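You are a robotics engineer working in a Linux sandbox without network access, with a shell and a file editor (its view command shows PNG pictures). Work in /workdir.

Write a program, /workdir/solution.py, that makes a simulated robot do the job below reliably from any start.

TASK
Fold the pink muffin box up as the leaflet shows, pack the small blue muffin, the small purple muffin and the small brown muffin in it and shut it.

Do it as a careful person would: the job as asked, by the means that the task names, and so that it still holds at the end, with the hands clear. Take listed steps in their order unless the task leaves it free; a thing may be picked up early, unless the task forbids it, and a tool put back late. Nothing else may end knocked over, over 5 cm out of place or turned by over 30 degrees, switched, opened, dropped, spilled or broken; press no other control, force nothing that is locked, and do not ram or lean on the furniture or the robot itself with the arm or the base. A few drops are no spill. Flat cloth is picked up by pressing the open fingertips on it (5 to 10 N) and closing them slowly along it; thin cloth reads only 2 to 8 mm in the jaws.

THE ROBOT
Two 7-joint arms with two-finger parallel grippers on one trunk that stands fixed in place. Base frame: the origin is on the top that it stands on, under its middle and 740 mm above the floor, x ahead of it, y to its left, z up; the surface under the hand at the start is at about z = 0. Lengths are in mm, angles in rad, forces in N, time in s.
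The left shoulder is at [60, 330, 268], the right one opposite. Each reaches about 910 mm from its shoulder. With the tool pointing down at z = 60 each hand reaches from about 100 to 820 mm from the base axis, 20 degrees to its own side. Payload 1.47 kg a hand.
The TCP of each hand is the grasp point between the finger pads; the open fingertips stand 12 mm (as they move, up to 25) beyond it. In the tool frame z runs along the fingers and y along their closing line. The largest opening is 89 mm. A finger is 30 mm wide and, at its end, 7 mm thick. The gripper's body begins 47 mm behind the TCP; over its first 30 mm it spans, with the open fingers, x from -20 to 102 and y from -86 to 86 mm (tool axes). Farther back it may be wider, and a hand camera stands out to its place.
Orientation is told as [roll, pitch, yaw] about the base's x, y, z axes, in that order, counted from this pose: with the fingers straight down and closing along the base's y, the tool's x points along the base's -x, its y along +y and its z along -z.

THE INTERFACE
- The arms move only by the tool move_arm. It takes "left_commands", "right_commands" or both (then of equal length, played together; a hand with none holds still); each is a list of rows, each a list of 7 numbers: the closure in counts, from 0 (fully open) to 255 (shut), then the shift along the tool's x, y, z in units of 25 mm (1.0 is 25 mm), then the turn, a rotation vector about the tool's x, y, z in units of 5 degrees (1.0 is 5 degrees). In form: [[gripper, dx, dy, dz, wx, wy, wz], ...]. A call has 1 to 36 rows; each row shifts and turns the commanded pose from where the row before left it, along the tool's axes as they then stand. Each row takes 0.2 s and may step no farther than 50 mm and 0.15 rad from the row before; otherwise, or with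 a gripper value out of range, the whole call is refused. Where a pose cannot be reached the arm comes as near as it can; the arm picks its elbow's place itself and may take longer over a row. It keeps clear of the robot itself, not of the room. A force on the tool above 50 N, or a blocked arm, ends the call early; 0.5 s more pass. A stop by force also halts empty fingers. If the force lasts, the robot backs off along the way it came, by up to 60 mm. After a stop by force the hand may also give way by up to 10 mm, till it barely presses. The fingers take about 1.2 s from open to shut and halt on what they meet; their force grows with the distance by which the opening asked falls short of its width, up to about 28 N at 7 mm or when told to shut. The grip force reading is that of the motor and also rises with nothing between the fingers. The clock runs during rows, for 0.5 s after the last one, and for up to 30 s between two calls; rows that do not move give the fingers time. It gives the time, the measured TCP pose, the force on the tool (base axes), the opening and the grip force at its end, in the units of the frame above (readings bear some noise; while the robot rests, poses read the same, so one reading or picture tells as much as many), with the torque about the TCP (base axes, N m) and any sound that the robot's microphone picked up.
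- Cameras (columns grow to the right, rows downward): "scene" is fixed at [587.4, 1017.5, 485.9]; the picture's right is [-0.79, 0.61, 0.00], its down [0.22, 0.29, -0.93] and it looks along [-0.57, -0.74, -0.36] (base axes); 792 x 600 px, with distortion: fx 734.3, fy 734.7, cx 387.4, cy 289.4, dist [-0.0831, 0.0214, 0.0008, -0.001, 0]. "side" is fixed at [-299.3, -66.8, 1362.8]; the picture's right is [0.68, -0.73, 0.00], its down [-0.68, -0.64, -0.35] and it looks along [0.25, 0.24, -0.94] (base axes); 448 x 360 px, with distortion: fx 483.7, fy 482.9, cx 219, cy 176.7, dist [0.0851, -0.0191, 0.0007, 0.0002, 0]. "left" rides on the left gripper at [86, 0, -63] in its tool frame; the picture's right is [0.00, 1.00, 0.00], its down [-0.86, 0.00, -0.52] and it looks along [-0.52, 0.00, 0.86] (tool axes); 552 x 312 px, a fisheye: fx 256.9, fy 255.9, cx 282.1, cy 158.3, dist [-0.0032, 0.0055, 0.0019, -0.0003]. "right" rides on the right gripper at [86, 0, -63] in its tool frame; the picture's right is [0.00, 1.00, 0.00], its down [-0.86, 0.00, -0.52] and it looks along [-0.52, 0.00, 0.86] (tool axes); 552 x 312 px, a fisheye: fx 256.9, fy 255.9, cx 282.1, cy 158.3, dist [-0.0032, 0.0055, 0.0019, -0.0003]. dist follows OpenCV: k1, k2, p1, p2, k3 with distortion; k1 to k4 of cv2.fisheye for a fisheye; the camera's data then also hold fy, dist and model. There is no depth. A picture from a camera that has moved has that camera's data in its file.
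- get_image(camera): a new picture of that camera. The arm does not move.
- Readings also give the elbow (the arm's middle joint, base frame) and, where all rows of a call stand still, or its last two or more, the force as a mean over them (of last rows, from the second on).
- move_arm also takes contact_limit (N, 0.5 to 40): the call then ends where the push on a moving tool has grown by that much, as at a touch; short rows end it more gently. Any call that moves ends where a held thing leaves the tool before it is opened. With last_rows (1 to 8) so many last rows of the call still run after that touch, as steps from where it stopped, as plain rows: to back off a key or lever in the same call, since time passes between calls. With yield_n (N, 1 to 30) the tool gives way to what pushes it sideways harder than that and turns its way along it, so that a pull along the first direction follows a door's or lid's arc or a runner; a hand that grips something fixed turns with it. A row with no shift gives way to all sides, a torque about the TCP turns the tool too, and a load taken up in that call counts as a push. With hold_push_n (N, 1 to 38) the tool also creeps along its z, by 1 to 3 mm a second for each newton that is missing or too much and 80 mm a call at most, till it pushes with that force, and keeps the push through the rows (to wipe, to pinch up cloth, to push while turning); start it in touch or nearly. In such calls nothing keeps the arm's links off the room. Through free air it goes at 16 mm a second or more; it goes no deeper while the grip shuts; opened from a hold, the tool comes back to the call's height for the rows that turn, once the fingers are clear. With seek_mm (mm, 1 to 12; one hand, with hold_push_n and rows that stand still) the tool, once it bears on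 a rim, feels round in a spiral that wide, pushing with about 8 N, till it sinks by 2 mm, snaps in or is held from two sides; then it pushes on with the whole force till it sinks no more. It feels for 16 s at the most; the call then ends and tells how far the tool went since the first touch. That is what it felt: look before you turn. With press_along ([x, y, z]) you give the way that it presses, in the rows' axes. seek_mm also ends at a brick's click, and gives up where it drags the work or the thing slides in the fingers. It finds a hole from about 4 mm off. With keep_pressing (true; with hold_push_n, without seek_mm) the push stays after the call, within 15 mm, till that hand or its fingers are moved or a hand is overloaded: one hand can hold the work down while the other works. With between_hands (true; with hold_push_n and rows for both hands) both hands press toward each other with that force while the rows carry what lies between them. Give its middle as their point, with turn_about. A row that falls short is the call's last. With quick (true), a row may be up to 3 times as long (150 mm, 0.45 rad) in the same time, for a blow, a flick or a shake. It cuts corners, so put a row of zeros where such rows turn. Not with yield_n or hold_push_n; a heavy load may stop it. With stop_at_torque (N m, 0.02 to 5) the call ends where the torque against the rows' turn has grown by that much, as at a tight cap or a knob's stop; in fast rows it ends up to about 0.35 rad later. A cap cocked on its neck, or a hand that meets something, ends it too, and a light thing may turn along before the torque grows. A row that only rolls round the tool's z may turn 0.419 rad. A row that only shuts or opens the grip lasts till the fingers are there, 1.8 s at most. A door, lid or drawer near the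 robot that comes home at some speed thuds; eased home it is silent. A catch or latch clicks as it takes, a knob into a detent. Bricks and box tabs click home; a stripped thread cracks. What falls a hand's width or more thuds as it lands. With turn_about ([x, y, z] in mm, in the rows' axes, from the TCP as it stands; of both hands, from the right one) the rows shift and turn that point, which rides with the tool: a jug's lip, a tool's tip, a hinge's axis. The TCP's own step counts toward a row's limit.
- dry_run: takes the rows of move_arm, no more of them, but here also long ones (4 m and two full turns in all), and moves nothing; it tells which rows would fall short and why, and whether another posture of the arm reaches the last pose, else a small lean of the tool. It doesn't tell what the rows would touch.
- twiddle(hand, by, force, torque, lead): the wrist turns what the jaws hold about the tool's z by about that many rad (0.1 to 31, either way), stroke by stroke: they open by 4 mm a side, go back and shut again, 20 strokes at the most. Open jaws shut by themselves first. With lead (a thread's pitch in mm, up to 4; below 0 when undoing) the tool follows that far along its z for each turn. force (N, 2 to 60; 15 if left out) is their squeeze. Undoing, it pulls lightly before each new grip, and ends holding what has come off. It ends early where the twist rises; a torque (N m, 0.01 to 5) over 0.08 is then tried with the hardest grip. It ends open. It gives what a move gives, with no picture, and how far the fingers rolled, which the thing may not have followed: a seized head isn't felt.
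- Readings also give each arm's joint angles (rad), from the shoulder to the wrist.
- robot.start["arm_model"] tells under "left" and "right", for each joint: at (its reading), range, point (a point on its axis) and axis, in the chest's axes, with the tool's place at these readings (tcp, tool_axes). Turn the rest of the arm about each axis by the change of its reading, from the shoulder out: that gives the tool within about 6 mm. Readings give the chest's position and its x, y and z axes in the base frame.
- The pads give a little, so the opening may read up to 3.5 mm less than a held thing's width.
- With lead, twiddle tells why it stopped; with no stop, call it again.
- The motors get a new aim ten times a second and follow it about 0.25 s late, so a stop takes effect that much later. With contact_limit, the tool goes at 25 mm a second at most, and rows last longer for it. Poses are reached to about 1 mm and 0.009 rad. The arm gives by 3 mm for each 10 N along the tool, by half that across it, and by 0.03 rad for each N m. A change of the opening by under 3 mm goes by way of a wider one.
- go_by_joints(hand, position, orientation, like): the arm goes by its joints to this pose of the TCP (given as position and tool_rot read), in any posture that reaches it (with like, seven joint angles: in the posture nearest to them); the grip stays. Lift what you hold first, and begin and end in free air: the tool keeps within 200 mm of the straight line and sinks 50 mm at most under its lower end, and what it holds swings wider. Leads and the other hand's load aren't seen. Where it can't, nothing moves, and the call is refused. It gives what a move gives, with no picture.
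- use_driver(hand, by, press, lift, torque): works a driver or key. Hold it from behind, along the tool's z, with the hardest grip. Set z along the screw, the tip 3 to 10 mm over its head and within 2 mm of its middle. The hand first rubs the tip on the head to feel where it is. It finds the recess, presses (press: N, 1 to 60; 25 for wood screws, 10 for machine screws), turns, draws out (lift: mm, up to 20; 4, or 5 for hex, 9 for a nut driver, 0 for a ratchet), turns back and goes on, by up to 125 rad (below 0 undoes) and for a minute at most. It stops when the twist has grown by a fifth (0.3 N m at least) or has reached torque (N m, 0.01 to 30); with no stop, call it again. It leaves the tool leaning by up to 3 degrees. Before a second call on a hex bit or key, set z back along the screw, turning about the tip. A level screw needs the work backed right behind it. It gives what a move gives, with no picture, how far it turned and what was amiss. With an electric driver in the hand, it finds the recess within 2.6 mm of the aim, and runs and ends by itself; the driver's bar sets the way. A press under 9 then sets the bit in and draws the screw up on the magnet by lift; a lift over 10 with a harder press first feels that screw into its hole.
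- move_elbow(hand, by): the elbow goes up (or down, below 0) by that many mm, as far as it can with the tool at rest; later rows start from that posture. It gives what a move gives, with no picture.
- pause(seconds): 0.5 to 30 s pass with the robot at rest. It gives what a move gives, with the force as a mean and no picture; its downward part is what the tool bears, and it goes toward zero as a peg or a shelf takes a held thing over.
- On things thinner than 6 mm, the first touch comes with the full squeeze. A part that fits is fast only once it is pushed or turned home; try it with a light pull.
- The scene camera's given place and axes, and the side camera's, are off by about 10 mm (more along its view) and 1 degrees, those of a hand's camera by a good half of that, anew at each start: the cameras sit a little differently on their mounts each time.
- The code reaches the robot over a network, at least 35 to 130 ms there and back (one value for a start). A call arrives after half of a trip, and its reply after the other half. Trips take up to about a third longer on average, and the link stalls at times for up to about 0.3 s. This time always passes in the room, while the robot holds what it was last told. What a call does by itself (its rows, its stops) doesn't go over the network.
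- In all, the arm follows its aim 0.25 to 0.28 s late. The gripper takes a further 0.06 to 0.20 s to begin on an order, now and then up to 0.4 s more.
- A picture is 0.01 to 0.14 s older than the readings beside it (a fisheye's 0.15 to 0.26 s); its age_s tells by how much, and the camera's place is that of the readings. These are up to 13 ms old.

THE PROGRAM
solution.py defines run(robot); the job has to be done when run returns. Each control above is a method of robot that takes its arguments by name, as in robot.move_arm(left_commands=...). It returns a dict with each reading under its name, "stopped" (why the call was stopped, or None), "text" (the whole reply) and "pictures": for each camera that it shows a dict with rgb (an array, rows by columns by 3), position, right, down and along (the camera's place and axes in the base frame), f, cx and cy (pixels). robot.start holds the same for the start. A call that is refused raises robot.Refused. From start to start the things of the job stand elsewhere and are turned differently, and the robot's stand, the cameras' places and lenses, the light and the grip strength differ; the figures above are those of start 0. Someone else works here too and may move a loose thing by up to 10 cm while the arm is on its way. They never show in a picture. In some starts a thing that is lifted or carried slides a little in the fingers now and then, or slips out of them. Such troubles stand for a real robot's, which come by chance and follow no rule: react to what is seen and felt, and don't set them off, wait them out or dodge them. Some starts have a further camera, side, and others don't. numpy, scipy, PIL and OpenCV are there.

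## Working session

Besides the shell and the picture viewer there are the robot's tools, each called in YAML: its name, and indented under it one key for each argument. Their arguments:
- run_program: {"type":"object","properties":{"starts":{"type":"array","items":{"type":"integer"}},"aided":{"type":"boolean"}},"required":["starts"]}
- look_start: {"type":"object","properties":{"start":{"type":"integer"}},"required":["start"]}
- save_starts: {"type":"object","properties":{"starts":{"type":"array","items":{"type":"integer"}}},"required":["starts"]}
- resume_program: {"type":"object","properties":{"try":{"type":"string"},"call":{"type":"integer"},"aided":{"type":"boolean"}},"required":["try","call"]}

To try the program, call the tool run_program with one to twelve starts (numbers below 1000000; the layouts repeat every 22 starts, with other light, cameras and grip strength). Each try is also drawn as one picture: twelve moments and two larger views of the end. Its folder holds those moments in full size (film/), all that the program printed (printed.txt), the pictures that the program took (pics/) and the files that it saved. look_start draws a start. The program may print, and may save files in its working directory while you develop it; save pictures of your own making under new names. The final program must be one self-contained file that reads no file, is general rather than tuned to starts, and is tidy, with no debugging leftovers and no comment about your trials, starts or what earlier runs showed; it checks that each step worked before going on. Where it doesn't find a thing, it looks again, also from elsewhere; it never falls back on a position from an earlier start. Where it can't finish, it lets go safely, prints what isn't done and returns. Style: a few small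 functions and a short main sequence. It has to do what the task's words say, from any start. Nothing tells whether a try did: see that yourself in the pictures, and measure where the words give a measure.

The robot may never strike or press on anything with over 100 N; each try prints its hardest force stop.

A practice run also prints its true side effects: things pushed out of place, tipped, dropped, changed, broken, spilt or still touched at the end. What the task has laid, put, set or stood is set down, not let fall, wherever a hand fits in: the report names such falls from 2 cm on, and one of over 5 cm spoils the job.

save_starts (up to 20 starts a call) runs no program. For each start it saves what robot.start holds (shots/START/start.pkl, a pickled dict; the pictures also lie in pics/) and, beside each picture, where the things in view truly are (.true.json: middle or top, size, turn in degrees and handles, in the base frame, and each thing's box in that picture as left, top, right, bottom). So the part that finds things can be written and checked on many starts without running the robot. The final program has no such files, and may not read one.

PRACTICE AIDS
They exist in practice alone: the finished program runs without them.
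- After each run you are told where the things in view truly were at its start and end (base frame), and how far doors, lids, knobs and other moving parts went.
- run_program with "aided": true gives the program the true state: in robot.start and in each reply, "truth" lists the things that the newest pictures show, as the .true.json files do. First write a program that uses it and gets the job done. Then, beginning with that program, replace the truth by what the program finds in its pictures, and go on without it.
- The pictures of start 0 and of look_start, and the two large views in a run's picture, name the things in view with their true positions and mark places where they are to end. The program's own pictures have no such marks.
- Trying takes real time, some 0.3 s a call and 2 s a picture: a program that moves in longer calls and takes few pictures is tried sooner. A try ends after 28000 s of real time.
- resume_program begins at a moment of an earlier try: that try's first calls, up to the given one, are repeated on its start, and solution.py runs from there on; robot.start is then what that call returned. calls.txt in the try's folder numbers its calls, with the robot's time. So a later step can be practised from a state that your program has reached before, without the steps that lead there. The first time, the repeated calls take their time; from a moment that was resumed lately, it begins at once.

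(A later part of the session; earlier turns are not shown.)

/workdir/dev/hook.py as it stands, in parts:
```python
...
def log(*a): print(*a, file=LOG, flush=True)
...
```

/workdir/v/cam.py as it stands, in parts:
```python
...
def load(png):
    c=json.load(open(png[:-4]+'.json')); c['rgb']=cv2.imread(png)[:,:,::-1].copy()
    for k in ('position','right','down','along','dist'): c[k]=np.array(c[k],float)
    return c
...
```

```bash
cd /workdir; cat > dev/ang.py <<'E'
import pickle,sys
def recs(run):
    f=open(run+'/rec.pkl','rb')
    while True:
        try: yield pickle.load(f)
        except EOFError: return
K={'BW':'back wall','FW':'front wall','IW':'inner wall','WT':'wall top','LBE':'left back ear','LFE':'left front ear','LS':'left side','RBE':'right back ear','RFE':'right front ear','RS':'right side','LID':'lid','FL':'lid flap','LW':'left lid wing','RW':'right lid wing'}
run,a,b,*keys=sys.argv[1:]
last=None
tags={int(l.split()[0][1:]):l.split('|')[0].strip() for l in open('/workdir/runs/'+run+'/log.txt') if l[0]=='#'}
for n,r in recs('/workdir/runs/'+run):
    S={t['name'][16:]:t['now'] for t in r.get('truth',[]) if 'now' in t}
    cur=' '.join('%s %s'%(k,S.get(K[k],'-')) for k in keys)
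    if int(a)<=n<=int(b) and cur!=last: print(r.get('clock'),tags.get(n,'')[:70],'|',cur)
    last=cur
E
python3 dev/ang.py 050_start4 248 423 LW RW LID BW FL LBE RBE LS RS; for s in 0 1 2 3 4 5 6 7 9 12 16; do echo $s $(head -3 runs/050_start$s/log.txt | grep wing) $(python3 dev/ang.py 050_start$s 330 360 LW RW FL | tail -1); done
```

```text
448.5 #249 fold_beside L[319.9 66.5 130.2] w0 | LW 0.2 RW 0.1 LID -0.0 BW -0.0 FL 0.1 LBE 91.2 RBE 91.2 LS 89.7 RS 89.8
451.7 #251 touch_down L[326.7 65.6 8.7] w0 row 6: TOUCH | LW 0.2 RW 0.1 LID 0.0 BW -0.0 FL 0.1 LBE 91.2 RBE 91.2 LS 89.7 RS 89.8
453.3 #252 hold_down L[325.2 65.8 8. ] w0 F[ 4 -2 15] | LW 0.2 RW 0.1 LID 0.1 BW -0.1 FL 0.1 LBE 91.2 RBE 91.2 LS 89.7 RS 89.8
454.9 #253 hold_down L[325.3 65.7 7.7] w0 F[-6 2 30] | LW 0.2 RW 0.4 LID 0.2 BW -0.1 FL 0.1 LBE 91.2 RBE 91.2 LS 89.7 RS 89.8
457.0 #254 fold_beside R[475.7 14.2 100.1] w0 | LW 0.2 RW 0.4 LID 0.1 BW -0.1 FL 0.1 LBE 91.2 RBE 91.2 LS 89.7 RS 89.8
463.4 #258 seat R[463.1 14. 1.6] w0 row 11: TOUCH | LW 2.1 RW 0.4 LID 0.1 BW -0.1 FL 0.1 LBE 91.2 RBE 91.2 LS 89.7 RS 89.8
464.6 #259 seat R[463. 13.8 0.7] w0 F[ 6 -1 0] | LW 0.4 RW 0.4 LID 0.1 BW -0.1 FL 0.1 LBE 91.2 RBE 91.2 LS 89.7 RS 89.8
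468.1 #260 swing R[451.7 14. 29.7] w0 F[9 0 2] | LW 39.9 RW 0.4 LID 0.2 BW -0.1 FL 0.1 LBE 91.2 RBE 91.2 LS 89.7 RS 89.8
470.1 #261 lift_panel R[469.2 15.2 2. ] w0 | LW 15.1 RW 0.4 LID 0.1 BW -0.1 FL 0.1 LBE 91.2 RBE 91.2 LS 89.7 RS 89.8
473.2 #262 seat R[461.2 13.4 3.9] w0 F[2 0 0] row 12: TOUCH | LW 17.2 RW 0.4 LID 0.1 BW -0.1 FL 0.1 LBE 91.2 RBE 91.1 LS 89.7 RS 89.8
474.2 #263 seat R[461.1 13.5 3.5] w0 F[ 4 -1 1] | LW 16.7 RW 0.4 LID 0.1 BW -0.1 FL 0.1 LBE 91.2 RBE 91.1 LS 89.7 RS 89.8
477.3 #264 swing R[449.5 13.3 23.5] w0 F[5 0 0] | LW 47.8 RW 0.4 LID 0.1 BW -0.1 FL 0.1 LBE 91.2 RBE 91.1 LS 89.7 RS 89.8
478.5 #265 lift_panel R[431.9 13.8 30.6] w0 F[4 0 1] | LW 72.9 RW 0.4 LID 0.1 BW -0.1 FL 0.1 LBE 91.2 RBE 91.1 LS 89.7 RS 89.8
479.9 #266 fold_panel R[467.5 13.8 32.5] w0 | LW 34.4 RW 0.4 LID 0.1 BW -0.1 FL 0.1 LBE 91.2 RBE 91.1 LS 89.7 RS 89.8
482.1 #267 fold_panel R[463.1 14.9 21.7] w0 | LW 34.3 RW 0.4 LID 0.1 BW -0.1 FL 0.1 LBE 91.2 RBE 91.1 LS 89.7 RS 89.8
487.6 #268 fold_panel R[377.3 15.1 13.6] w0 F[0 0 4] | LW 158.4 RW 0.5 LID 0.1 BW -0.1 FL 0.1 LBE 91.2 RBE 91.1 LS 89.7 RS 89.8
488.7 #269 fold_panel R[376.3 15.1 10.9] w0 F[0 1 4] | LW 164.2 RW 0.5 LID 0.1 BW -0.1 FL 0.1 LBE 91.2 RBE 91.1 LS 89.7 RS 89.8
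491.1 #270 fold_panel R[443.7 15.2 28.8] w0 | LW 87.2 RW 0.5 LID 0.1 BW -0.1 FL 0.1 LBE 91.2 RBE 91.1 LS 89.7 RS 89.8
492.2 #271 fold_panel R[439.8 13. 111.7] w0 | LW 87.2 RW 0.5 LID 0.2 BW -0.1 FL 0.1 LBE 91.2 RBE 91.1 LS 89.7 RS 89.8
493.9 #272 rise L[324.9 69.1 89.9] w0 | LW 87.1 RW 0.5 LID 0.0 BW -0.0 FL 0.1 LBE 91.2 RBE 91.1 LS 89.7 RS 89.8
495.1 #273 fold_beside L[327.9 199. 154.4] w0 | LW 87.1 RW - LID 0.0 BW - FL - LBE 91.2 RBE 91.1 LS 89.7 RS 89.8
496.9 #274 park R[ 431.6 -253.3 107.5] w0 | LW - RW - LID - BW -0.0 FL 0.1 LBE 91.2 RBE 91.1 LS 89.7 RS 89.8
501.3 #276 see L[418.1 108.4 212.4] w0 | LW 87.1 RW - LID 0.0 BW -0.0 FL 0.1 LBE 91.2 RBE 91.1 LS 89.7 RS 89.8
502.7 #278 fold_beside L[349.9 69.4 127.4] w0 | LW 87.1 RW 0.5 LID 0.0 BW -0.0 FL 0.1 LBE 91.2 RBE 91.1 LS 89.7 RS 89.8
507.0 #281 hold_down L[340.8 72.1 7.8] w0 F[ 0 -4 11] | LW 87.1 RW 0.5 LID 0.1 BW -0.1 FL 0.1 LBE 91.2 RBE 91.1 LS 89.7 RS 89.8
508.6 #282 hold_down L[341. 72.1 7.3] w0 F[-1 1 29] | LW 87.1 RW 0.5 LID 0.2 BW -0.2 FL 0.1 LBE 91.2 RBE 91.1 LS 89.7 RS 89.8
510.9 #283 fold_beside R[195.8 19.6 100. ] w0 | LW 87.1 RW 0.5 LID 0.2 BW -0.2 FL 0.1 LBE 91.2 RBE 91.1 LS 89.7 RS 89.7
516.8 #287 seat R[202.9 19.2 0. ] w0 row 8: TOUCH | LW 87.1 RW 0.4 LID 0.2 BW -0.2 FL 0.1 LBE 91.2 RBE 91.1 LS 89.7 RS 89.7
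518.0 #288 seat R[203. 19.1 -0.1] w0 F[-7 0 3] | LW 87.1 RW 0.2 LID 0.2 BW -0.2 FL 0.1 LBE 91.2 RBE 91.1 LS 89.7 RS 89.7
521.4 #289 swing R[213.9 16. 26.2] w0 F[-9 -3 1] | LW 87.1 RW 37.0 LID 0.2 BW -0.2 FL 0.1 LBE 91.2 RBE 91.1 LS 89.7 RS 89.7
523.3 #290 lift_panel R[197.9 20.4 3.1] w0 | LW 87.1 RW 13.3 LID 0.2 BW -0.2 FL 0.1 LBE 91.2 RBE 91.1 LS 89.7 RS 89.7
527.2 #292 seat R[207.3 19.9 4.1] w0 F[-6 2 1] | LW 87.1 RW 14.3 LID 0.2 BW -0.2 FL 0.1 LBE 91.2 RBE 91.1 LS 89.7 RS 89.7
530.3 #293 swing R[217. 19.5 23.8] w0 F[-5 2 -1] | LW 87.1 RW 43.7 LID 0.2 BW -0.2 FL 0.1 LBE 91.2 RBE 91.1 LS 89.7 RS 89.7
531.7 #294 lift_panel R[237.8 20. 30.4] w0 F[-3 1 0] | LW 87.1 RW 74.0 LID 0.2 BW -0.2 FL 0.1 LBE 91.2 RBE 91.1 LS 89.7 RS 89.7
532.9 #295 fold_panel R[202.7 20.6 33.5] w0 | LW 87.1 RW 35.0 LID 0.2 BW -0.2 FL 0.1 LBE 91.2 RBE 91.1 LS 89.7 RS 89.7
540.7 #297 fold_panel R[291.1 19.9 13.4] w0 F[-2 -1 3] | LW 87.1 RW 158.6 LID 0.2 BW -0.2 FL 0.1 LBE 91.2 RBE 91.1 LS 89.7 RS 89.7
541.7 #298 fold_panel R[291.6 19.9 11.5] w0 F[-1 1 3] | LW 87.1 RW 162.9 LID 0.2 BW -0.2 FL 0.1 LBE 91.2 RBE 91.1 LS 89.7 RS 89.7
544.1 #299 fold_panel R[224.1 19.1 29. ] w0 | LW 87.1 RW 87.2 LID 0.2 BW -0.2 FL 0.1 LBE 91.2 RBE 91.1 LS 89.7 RS 89.7
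546.8 #301 rise L[331.5 77.5 86.5] w0 | LW 87.1 RW 87.1 LID 0.0 BW -0.0 FL 0.2 LBE 91.2 RBE 91.1 LS 89.7 RS 89.7
548.0 #302 fold_beside L[331.8 211.1 146.6] w0 | LW - RW 87.1 LID 0.0 BW - FL - LBE 91.2 RBE 91.1 LS 89.7 RS 89.7
549.2 #303 look R[339.7 -30.6 118.7] w0 | LW 87.1 RW 87.1 LID 0.0 BW - FL 0.2 LBE 91.2 RBE 91.1 LS 89.7 RS 89.7
551.0 #304 park R[ 431.1 -256.6 104.9] w0 | LW - RW - LID - BW -0.0 FL 0.2 LBE 91.2 RBE 91.1 LS 89.7 RS 89.7
552.4 #305 see L[423.9 106.4 218.3] w0 | LW 87.1 RW 87.1 LID 0.0 BW -0.0 FL 0.2 LBE 91.2 RBE 91.1 LS 89.7 RS -
554.8 #307 fold_flap L[332.3 40.2 117.6] w0 | LW 87.1 RW 87.1 LID 0.0 BW -0.0 FL 0.2 LBE 91.2 RBE 91.1 LS 89.7 RS 89.7
560.8 #311 hold_down L[332.8 29.6 7.3] w0 F[-3 6 28] | LW 87.1 RW 87.1 LID 0.1 BW -0.1 FL 0.2 LBE 91.2 RBE 91.1 LS 89.7 RS 89.7
571.6 #316 seat R[ 336.7 -113.5 -0.2] w0 row 13: TOUCH | LW 87.1 RW 87.1 LID 0.1 BW -0.1 FL 0.2 LBE 91.1 RBE 91.1 LS 89.7 RS 89.7
572.8 #317 seat R[ 336.7 -113.2 1.2] w0 F[ 0 -9 0] | LW 87.1 RW 87.1 LID 0.1 BW -0.1 FL 1.6 LBE 91.1 RBE 91.1 LS 89.7 RS 89.7
576.3 #318 swing R[ 336.9 -100.2 32. ] w0 F[-4 -8 5] | LW 87.1 RW 87.1 LID 0.1 BW -0.1 FL 47.8 LBE 91.1 RBE 91.1 LS 89.6 RS 89.7
578.3 #319 lift_panel R[ 337.7 -123.1 2.9] w0 | LW 87.1 RW 87.1 LID 0.1 BW -0.1 FL 19.3 LBE 91.1 RBE 91.1 LS 89.6 RS 89.7
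581.8 #320 seat R[ 337.7 -111.5 3.2] w0 row 14: TOUCH | LW 87.1 RW 87.1 LID 0.1 BW -0.1 FL 19.4 LBE 91.1 RBE 91.1 LS 89.6 RS 89.7
583.0 #321 seat R[ 337.8 -110.9 4.1] w0 F[ 1 -4 2] | LW 87.1 RW 87.1 LID 0.1 BW -0.1 FL 20.6 LBE 91.1 RBE 91.1 LS 89.6 RS 89.7
586.0 #322 swing R[337.2 -96. 25.3] w0 F[ 1 -3 0] | LW 87.1 RW 87.1 LID 0.1 BW -0.1 FL 55.3 LBE 91.1 RBE 91.1 LS 89.6 RS 89.7
587.2 #323 lift_panel R[336.3 -78.3 30.9] w0 F[ 0 -2 -2] | LW 87.1 RW 87.1 LID 0.1 BW -0.1 FL 79.0 LBE 91.1 RBE 91.1 LS 89.6 RS 89.7
588.6 #324 fold_panel R[ 337.4 -116.1 34.8] w0 | LW 87.1 RW 87.1 LID 0.1 BW -0.1 FL 37.6 LBE 91.1 RBE 91.1 LS 89.6 RS 89.7
596.4 #326 fold_panel R[336. -21.7 8. ] w0 F[ 0 -3 4] | LW 87.1 RW 87.1 LID 0.1 BW -0.1 FL 172.0 LBE 91.1 RBE 91.1 LS 89.6 RS 89.7
599.5 #327 fold_panel R[336.8 -92.2 30.2] w0 | LW 87.1 RW 87.1 LID 0.1 BW -0.1 FL 73.0 LBE 91.1 RBE 91.1 LS 89.6 RS 89.7
602.2 #329 rise L[331.6 29.6 91. ] w0 | LW 87.1 RW 87.1 LID 0.0 BW -0.0 FL 73.0 LBE 91.1 RBE 91.1 LS 89.6 RS 89.7
609.6 #334 raise_back_wall L[324.3 259.3 118. ] w0 | LW - RW - LID - BW -0.0 FL 73.0 LBE 91.1 RBE 91.1 LS 89.6 RS 89.7
612.6 #336 touch_down L[331.3 254.5 7.9] w0 row 6: TOUCH | LW - RW - LID - BW 0.0 FL 73.0 LBE 91.1 RBE 91.1 LS 89.6 RS 89.7
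616.9 #339 raise_back_wall R[336.8 -56.5 95.5] w40 | LW - RW - LID -0.0 BW - FL 73.0 LBE 91.1 RBE 91.1 LS 89.6 RS 89.7
618.0 #340 raise_back_wall R[333.7 -55.9 15.6] w40 F[1 1 0] | LW 87.1 RW 87.1 LID -0.0 BW - FL 73.0 LBE - RBE - LS 89.6 RS 89.7
619.7 #341 raise_back_wall R[335.8 -55.2 15.4] w3 F[0 2 0] | LW 87.0 RW 87.1 LID 0.2 BW - FL 89.2 LBE - RBE - LS 89.6 RS 89.7
623.2 #342 raise_back_wall R[336.3 32.6 171.7] w3 F[ 0 1 -3] | LW 87.0 RW 87.1 LID 9.6 BW - FL 80.2 LBE - RBE - LS 89.6 RS 89.7
625.2 #343 raise_back_wall R[336.3 32.3 172.6] w36 | LW 87.0 RW - LID - BW 9.5 FL - LBE 91.1 RBE 91.1 LS 89.6 RS 89.7
626.6 #344 raise_back_wall R[334.2 -19.6 195.1] w36 | LW - RW - LID - BW 9.5 FL 84.4 LBE 91.1 RBE 91.1 LS 89.6 RS 89.7
630.2 #346 get_behind_lid R[336.1 -38.8 13.2] w0 | LW 87.0 RW 87.1 LID 0.5 BW - FL 104.0 LBE - RBE - LS 89.6 RS 89.7
635.8 #347 sweep_lid R[331. 189.9 173.2] w0 | LW 87.0 RW 87.0 LID 21.2 BW - FL 91.0 LBE - RBE - LS 89.6 RS 89.7
640.0 #348 sweep_lid R[336. 1.1 114.2] w0 | LW 87.0 RW 87.0 LID 6.3 BW - FL 91.0 LBE - RBE - LS 89.6 RS 89.7
642.2 #349 raise_back_wall R[336.3 -70.4 169. ] w0 | LW - RW - LID - BW 37.1 FL 91.0 LBE 91.1 RBE 91.0 LS 89.6 RS 89.7
643.9 #350 rise L[329.4 255.8 94.2] w0 | LW - RW - LID 5.9 BW - FL 91.0 LBE 91.1 RBE 91.0 LS 89.6 RS 89.7
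645.3 #351 park R[ 431.8 -258.4 105.8] w0 | LW - RW 87.0 LID - BW 36.9 FL - LBE 91.1 RBE 91.0 LS 89.6 RS 89.7
647.5 #352 see L[414.9 269.6 214. ] w0 | LW 87.0 RW - LID - BW 36.9 FL - LBE 91.1 RBE 91.0 LS 89.6 RS 89.7
650.7 #354 swing_to L[397.5 533.4 214.2] w0 | LW 87.0 RW 87.0 LID 5.9 BW - FL 91.0 LBE - RBE - LS - RS -
654.6 #356 swing_to L[ 97.9 482.8 119.6] w82 | LW 87.0 RW 87.0 LID 5.9 BW - FL 91.0 LBE - RBE - LS - RS 89.7
663.8 #361 swing_to L[362.6 253.5 107.5] w53 | LW 87.0 RW - LID - BW 36.9 FL - LBE 91.1 RBE 91.0 LS 89.6 RS 89.7
675.4 #366 swing_to L[173.2 527.1 120.3] w82 | LW 87.0 RW 87.0 LID 5.9 BW - FL 91.0 LBE - RBE - LS - RS 89.7
677.5 #368 pick_muffin L[172.1 531.7 15.7] w82 | LW 87.0 RW - LID 5.9 BW - FL 91.0 LBE - RBE - LS - RS 89.7
681.3 #370 pick_muffin L[170.7 530.2 98.5] w53 | LW 87.0 RW 87.0 LID 5.9 BW - FL 91.0 LBE - RBE - LS - RS 89.7
684.8 #371 swing_to L[299. 253.2 108.2] w53 | LW - RW 87.0 LID - BW 36.9 FL - LBE 91.1 RBE 91.0 LS 89.6 RS 89.7
688.6 #373 set_muffin L[298.6 252.4 16.5] w53 row 7: TOUCH | LW - RW 87.0 LID - BW 36.8 FL - LBE 91.1 RBE 91.0 LS 89.6 RS 89.7
695.9 #376 swing_to L[233.2 591.4 122.7] w84 | LW 87.0 RW - LID 5.9 BW - FL 91.0 LBE - RBE - LS - RS -
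706.8 #381 swing_to L[332.5 197.4 107.2] w53 | LW 87.0 RW 87.0 LID 5.9 BW 36.8 FL - LBE 91.1 RBE 91.0 LS 89.6 RS 89.7
708.9 #382 set_muffin L[333.1 197.8 23.2] w53 | LW - RW - LID 5.9 BW 36.8 FL - LBE 91.1 RBE 91.0 LS 89.6 RS 89.7
714.5 #385 rise L[333. 198.2 113. ] w60 | LW 87.0 RW 87.0 LID 5.9 BW 36.8 FL - LBE 91.1 RBE 91.0 LS 89.6 RS 89.7
717.5 #387 see L[418.3 271.7 213.6] w0 | LW 87.0 RW - LID - BW 36.8 FL - LBE 91.1 RBE 91.0 LS 89.6 RS 89.7
722.4 #391 touch_down L[329. 306.1 56.1] w0 row 8: TOUCH | LW - RW 87.0 LID - BW 36.8 FL - LBE 91.1 RBE 91.0 LS 89.6 RS 89.7
723.6 #392 hold_down L[327. 307.5 55.6] w0 F[2 2 5] | LW - RW 87.0 LID - BW 36.4 FL - LBE 91.1 RBE 91.0 LS 89.6 RS 89.7
727.2 #394 get_behind_lid R[339.8 -80.8 169.9] w0 | LW - RW - LID 5.8 BW - FL 91.0 LBE 91.1 RBE 91.0 LS 89.6 RS 89.7
729.1 #395 get_behind_lid R[335.8 -21.4 72.3] w0 | LW 87.0 RW 87.0 LID 5.8 BW - FL 91.0 LBE - RBE - LS 89.6 RS 89.7
733.9 #396 sweep_lid R[332.2 188. 173.8] w0 | LW 87.0 RW 87.0 LID 19.9 BW - FL 90.9 LBE - RBE - LS 89.6 RS 89.7
735.8 #397 sweep_lid R[330.4 219. 145.4] w0 | LW 87.0 RW 87.0 LID 37.7 BW - FL 90.9 LBE - RBE - LS 89.6 RS 89.6
737.6 #398 sweep_lid R[331.1 236. 116.6] w0 | LW 87.5 RW 87.6 LID 53.9 BW - FL 90.9 LBE - RBE - LS 89.6 RS 89.6
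739.2 #399 sweep_lid R[332.7 247.6 96.5] w0 F[ 1 -2 3] | LW 87.7 RW 87.7 LID 65.8 BW - FL 99.9 LBE - RBE - LS 89.6 RS 89.6
740.9 #400 sweep_lid R[331.6 253.3 78.3] w0 | LW 87.8 RW 87.8 LID 76.3 BW - FL 106.5 LBE - RBE - LS 89.6 RS 89.6
742.9 #401 shut_lid L[331. 339.1 82.7] w0 | LW 87.8 RW 87.8 LID 76.5 BW - FL 97.4 LBE - RBE - LS 89.6 RS 89.6
745.5 #402 shut_lid R[331. 255.8 54. ] w0 | LW 87.9 RW 87.9 LID 90.2 BW - FL 90.7 LBE - RBE - LS 89.6 RS 89.6
746.8 #403 shut_lid R[331. 255.9 53.8] w0 | LW 87.9 RW 87.9 LID 90.3 BW - FL 90.6 LBE - RBE - LS 89.6 RS 89.6
757.2 #409 see L[414.7 232.3 212.5] w0 | LW 87.9 RW 87.9 LID 90.3 BW 90.4 FL 90.6 LBE 91.2 RBE - LS 89.6 RS -
761.3 #411 restore L[430.8 233.8 110.9] w70 | LW 87.9 RW - LID 90.3 BW 90.4 FL 90.6 LBE 91.2 RBE - LS 89.6 RS -
762.3 #412 restore L[428.9 232.9 26.4] w70 | LW 87.9 RW - LID 90.3 BW 90.4 FL 90.6 LBE 91.2 RBE 91.2 LS 89.6 RS -
764.5 #413 restore L[329.4 196.8 25.5] w70 | LW 87.9 RW - LID 77.3 BW 85.9 FL 90.8 LBE 89.4 RBE 89.3 LS 89.9 RS -
765.8 #414 restore L[338.3 197. 118.6] w70 | LW 87.2 RW 87.2 LID 50.1 BW 49.7 FL 90.7 LBE 89.1 RBE - LS 89.9 RS -
773.7 #418 restore L[481.4 64.5 299.8] w70 | LW 87.2 RW 87.2 LID 50.1 BW 49.7 FL 90.7 LBE 89.1 RBE 88.7 LS 89.9 RS -
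776.4 #420 restore L[704.4 67.1 242.8] w70 | LW 87.2 RW - LID 50.1 BW 49.7 FL 90.7 LBE 89.1 RBE - LS - RS -
779.9 #421 restore L[521.7 67.9 243.7] w70 F[1 0 2] | LW 87.2 RW 87.2 LID 50.1 BW 49.7 FL 90.7 LBE 89.1 RBE 88.7 LS 89.9 RS -
0 {'pull': True, 'lid_only': False, 'wing': 174, 'pinch': (7, 0, 0)} 674.8 #357 swing_to L[363.3 257.7 106.1] w53 | LW 72.8 RW - FL -
1 {'pull': True, 'lid_only': False, 'wing': 145, 'pinch': (7, 0, 0)} 679.2 #357 swing_to L[214. 588.7 120.4] w82 | LW 68.3 RW - FL 90.5
2 {'pull': True, 'lid_only': False, 'wing': 137, 'pinch': (7, 0, 0)} 666.1 #358 swing_to L[302.1 254.8 104.5] w54 | LW - RW 67.2 FL -
3 {'pull': True, 'lid_only': False, 'wing': 160, 'pinch': (7, 0, 0)} 670.9 #356 fold_panel R[ 370.3 -279. 31. ] w0 | LW 69.8 RW 82.4 FL 77.5
4 {'pull': True, 'lid_only': False, 'wing': 167, 'pinch': (7, 0, 0)} 650.7 #354 swing_to L[397.5 533.4 214.2] w0 | LW 87.0 RW 87.0 FL 91.0
5 {'pull': True, 'lid_only': False, 'wing': 130, 'pinch': (7, 0, 0)} 690.5 #359 see L[487.2 31.6 213.7] w0 | LW 64.0 RW - FL 89.5
6 {'pull': True, 'lid_only': False, 'wing': 160, 'pinch': (0, 0, 7)}
7 {'pull': True, 'lid_only': False, 'wing': 174, 'pinch': (8, 6, 0)} 677.1 #360 see L[468.8 65.9 212.9] w0 | LW 91.4 RW - FL 90.8
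9 {'pull': True, 'lid_only': False, 'wing': 130, 'pinch': (8, 6, 0)} 673.2 #357 swing_to L[140.8 556.3 121.6] w82 | LW 65.5 RW - FL 93.4
12 {'pull': True, 'lid_only': False, 'wing': 145, 'pinch': (0, 0, 7)} 682.4 #356 see L[481.4 54.5 216.2] w0 | LW 64.4 RW - FL 89.3
16 {'pull': True, 'lid_only': False, 'wing': 152, 'pinch': (7, 0, 0)} 693.6 #359 see L[482.5 47.4 214.1] w0 | LW 67.1 RW - FL 91.0
```

View /workdir/v/gripper.png

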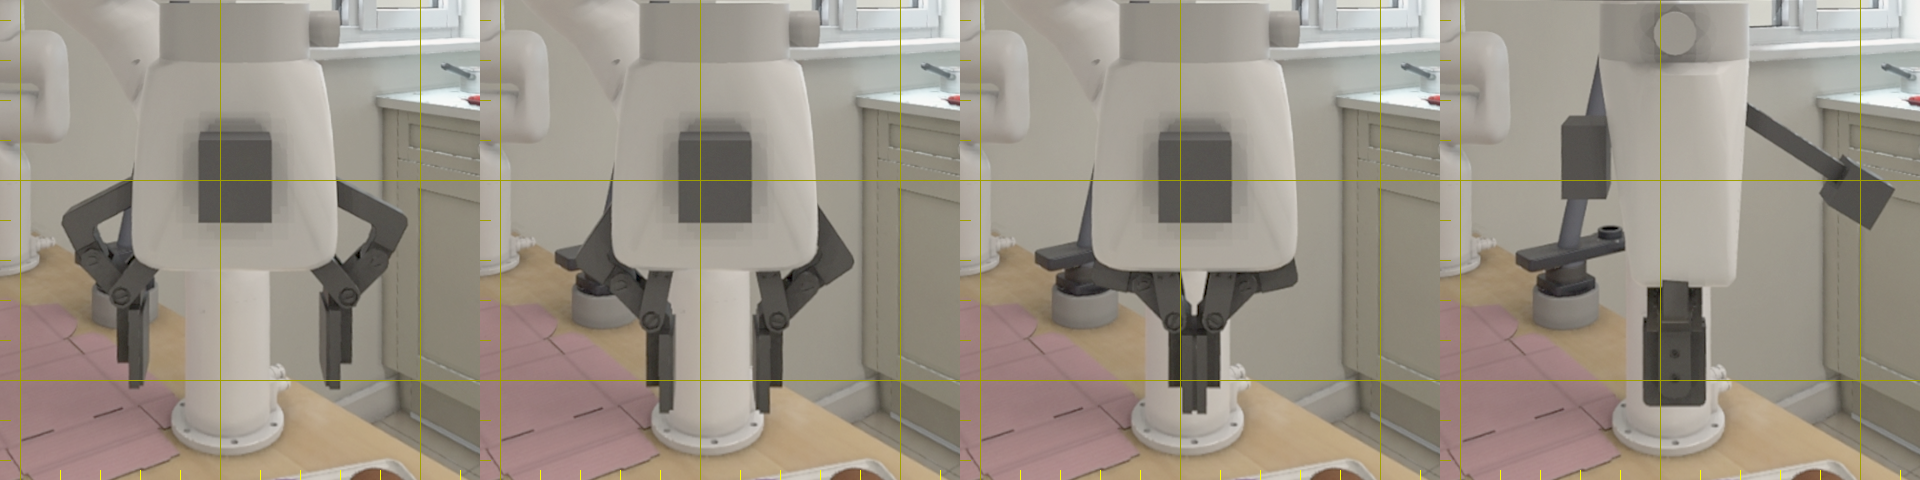

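```bash
cd /workdir; for s in 0 1 3 5 7 9 12 16 2; do echo "== $s"; python3 dev/ang.py 050_start$s 235 345 LW RW FL | grep -E 'fold_panel' | awk '{$1="";print}' | grep -E -A1 'W 1[2-7][0-9]|FL 1[2-7][0-9]' | grep -v '^--'| cut -c1-110; done
```

```text
== 0
 #252 fold_panel R[376.4 12.9 9.3] w0 F[ 2 -1 4] | LW 167.7 RW 0.5 FL 0.2
 #253 fold_panel R[373.4 11.9 7.8] w0 F[2 0 2] | LW 172.0 RW 0.5 FL 0.2
 #254 fold_panel R[442.2 12. 28.5] w0 | LW 72.1 RW 0.5 FL 0.2
 #290 fold_panel R[293.6 18.2 9.4] w0 F[-3 -1 3] | LW 72.6 RW 168.1 FL 0.2
 #291 fold_panel R[294.1 18.2 7.4] w0 F[-2 -2 5] | LW 72.6 RW 172.0 FL 0.2
 #292 fold_panel R[225.9 17. 27.8] w0 | LW 72.6 RW 92.4 FL 0.2
 #322 fold_panel R[330.2 -22.5 8.4] w0 F[ 1 -1 2] | LW 72.7 RW 92.3 FL 171.7
 #323 fold_panel R[329.7 -93.5 31.3] w0 | LW 72.7 RW 92.3 FL 78.5
== 1
 #244 fold_panel R[383.9 12.3 21.7] w0 F[2 0 3] | LW 140.9 RW 0.5 FL 0.2
 #245 fold_panel R[443.2 11.2 27.9] w0 | LW 68.3 RW 0.5 FL 0.2
 #278 fold_panel R[287.6 19. 21.5] w0 F[-3 0 1] | LW 68.3 RW 144.0 FL 0.2
 #279 fold_panel R[225.9 19.2 27.9] w0 | LW 68.3 RW 68.8 FL 0.2
 #307 fold_panel R[333.2 -21.2 8.2] w0 F[ 1 -1 3] | LW 68.3 RW 68.8 FL 172.0
 #308 fold_panel R[331.6 -94.1 30.1] w0 | LW 68.3 RW 68.8 FL 74.4
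== 3
 #281 fold_panel R[ 380.2 -170.8 15.3] w0 F[2 0 2] | LW 155.7 RW 0.4 FL 0.2
 #282 fold_panel R[ 378.8 -171.2 13.1] w0 F[4 1 3] | LW 160.6 RW 0.4 FL 0.2
 #283 fold_panel R[ 444.7 -171.5 29.1] w0 | LW 69.7 RW 0.4 FL 0.2
 #326 fold_panel R[ 327.6 -164.8 13.7] w0 F[-3 0 3] | LW 69.7 RW 158.6 FL 0.2
 #327 fold_panel R[ 261.3 -166. 28.5] w0 | LW 69.7 RW 82.5 FL 0.2
== 5
 #250 fold_panel R[ 390.3 -221.3 28.2] w0 F[4 0 1] | LW 124.3 RW 0.4 FL 0.1
 #251 fold_panel R[ 388.3 -221.3 26.2] w0 F[ 2 -1 4] | LW 129.0 RW 0.4 FL 0.1
 #252 fold_panel R[ 442.9 -219.2 27.9] w0 | LW 64.0 RW 0.4 FL 0.1
 #302 fold_panel R[ 355.9 -218.6 25.3] w0 F[-3 0 1] | LW 64.0 RW 132.8 FL 0.1
 #303 fold_panel R[ 301.2 -218.5 27.2] w0 | LW 64.0 RW 67.3 FL 0.1
 #334 fold_panel R[ 406.9 -259.6 9.2] w0 F[-1 -1 2] | LW 64.0 RW 67.2 FL 169.9
 #335 fold_panel R[ 408.4 -331. 30.4] w0 | LW 64.0 RW 67.2 FL 71.8
== 7
 #261 fold_panel R[ 377.1 -191.9 10. ] w0 F[1 1 5] | LW 165.4 RW 0.4 FL 0.3
 #262 fold_panel R[ 376.3 -192.2 7.4] w0 F[2 3 4] | LW 171.6 RW 0.4 FL 0.3
 #263 fold_panel R[ 443.8 -192.7 28.1] w0 | LW 91.6 RW 0.4 FL 0.3
 #306 fold_panel R[ 349.1 -188.7 8.7] w0 F[-3 0 3] | LW 91.5 RW 170.0 FL 0.2
 #307 fold_panel R[ 281. -189. 28.] w0 | LW 91.5 RW 86.3 FL 0.2
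 #335 fold_panel R[ 384.4 -228.1 8.4] w0 F[ 1 -1 2] | LW 91.5 RW 86.2 FL 172.0
 #336 fold_panel R[ 385.2 -299. 30.9] w0 | LW 91.5 RW 86.2 FL 72.6
== 9
 #249 fold_panel R[392.2 13.6 28.2] w0 F[3 1 2] | LW 123.6 RW 0.5 FL 0.0
 #250 fold_panel R[390.2 13.4 27. ] w0 F[3 0 3] | LW 127.4 RW 0.5 FL 0.0
 #251 fold_panel R[444.9 12.8 29. ] w0 | LW 65.6 RW 0.5 FL 0.0
 #285 fold_panel R[279.7 21. 27.2] w0 F[-3 -1 1] | LW 65.6 RW 128.2 FL 0.0
 #286 fold_panel R[226.1 21.7 28.2] w0 | LW 65.6 RW 64.8 FL 0.0
 #316 fold_panel R[332.1 -22.4 9.6] w0 F[ 1 -1 2] | LW 65.5 RW 64.8 FL 169.3
 #317 fold_panel R[331.9 -21.7 8. ] w0 F[0 0 4] | LW 65.5 RW 64.8 FL 172.0
 #318 fold_panel R[333.2 -92.6 31.1] w0 | LW 65.5 RW 64.8 FL 77.2
== 12
 #250 fold_panel R[ 386.8 -209.9 21.8] w0 F[ 3 -1 2] | LW 138.9 RW 0.4 FL 0.1
 #251 fold_panel R[ 385.1 -210.2 20.5] w0 F[5 1 2] | LW 142.8 RW 0.4 FL 0.1
 #252 fold_panel R[ 446.3 -210.9 28.3] w0 | LW 64.3 RW 0.4 FL 0.1
 #302 fold_panel R[ 356.6 -205.4 20.2] w0 F[-3 0 2] | LW 64.4 RW 144.0 FL 0.1
 #303 fold_panel R[ 296.6 -206.2 28.2] w0 | LW 64.4 RW 74.5 FL 0.1
 #331 fold_panel R[ 405. -247.4 9. ] w0 F[ 1 -2 2] | LW 64.4 RW 74.4 FL 170.7
 #332 fold_panel R[ 406.6 -318.8 30.5] w0 | LW 64.4 RW 74.4 FL 74.1
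== 16
 #260 fold_panel R[ 385.3 -212.8 18.9] w0 F[2 0 2] | LW 147.8 RW 0.4 FL 0.1
 #261 fold_panel R[ 383.8 -212.8 16.3] w0 F[4 1 2] | LW 153.0 RW 0.4 FL 0.1
 #262 fold_panel R[ 447.3 -212.1 28. ] w0 | LW 67.0 RW 0.4 FL 0.1
 #305 fold_panel R[ 358.1 -205.6 17.6] w0 F[-2 0 3] | LW 67.1 RW 151.6 FL 0.1
 #306 fold_panel R[ 293.9 -207. 28.5] w0 | LW 67.1 RW 67.6 FL 0.1
 #334 fold_panel R[ 398.4 -246. 8.2] w0 F[-1 -2 3] | LW 67.1 RW 67.6 FL 172.0
 #335 fold_panel R[ 398.6 -317.3 30. ] w0 | LW 67.1 RW 67.6 FL 73.5
== 2
 #244 fold_panel R[389.6 11.7 25.8] w0 F[4 0 1] | LW 132.0 RW 0.4 FL 0.0
 #245 fold_panel R[388.5 12.4 23.9] w0 F[ 2 -2 3] | LW 135.5 RW 0.4 FL 0.0
 #246 fold_panel R[444.6 10.6 27.4] w0 | LW 66.6 RW 0.5 FL 0.0
 #280 fold_panel R[284.7 19.7 24.8] w0 F[-3 1 1] | LW 66.6 RW 134.3 FL 0.0
 #281 fold_panel R[226.9 20.1 28.5] w0 | LW 66.6 RW 67.2 FL 0.0
 #312 fold_panel R[335.3 -22.9 9.4] w0 F[ 0 -1 2] | LW 66.6 RW 67.2 FL 169.6
 #313 fold_panel R[334.7 -22.5 8.1] w0 F[ 2 -2 3] | LW 66.6 RW 67.2 FL 172.0
 #314 fold_panel R[335.4 -93.2 29.5] w0 | LW 66.6 RW 67.2 FL 92.8
```

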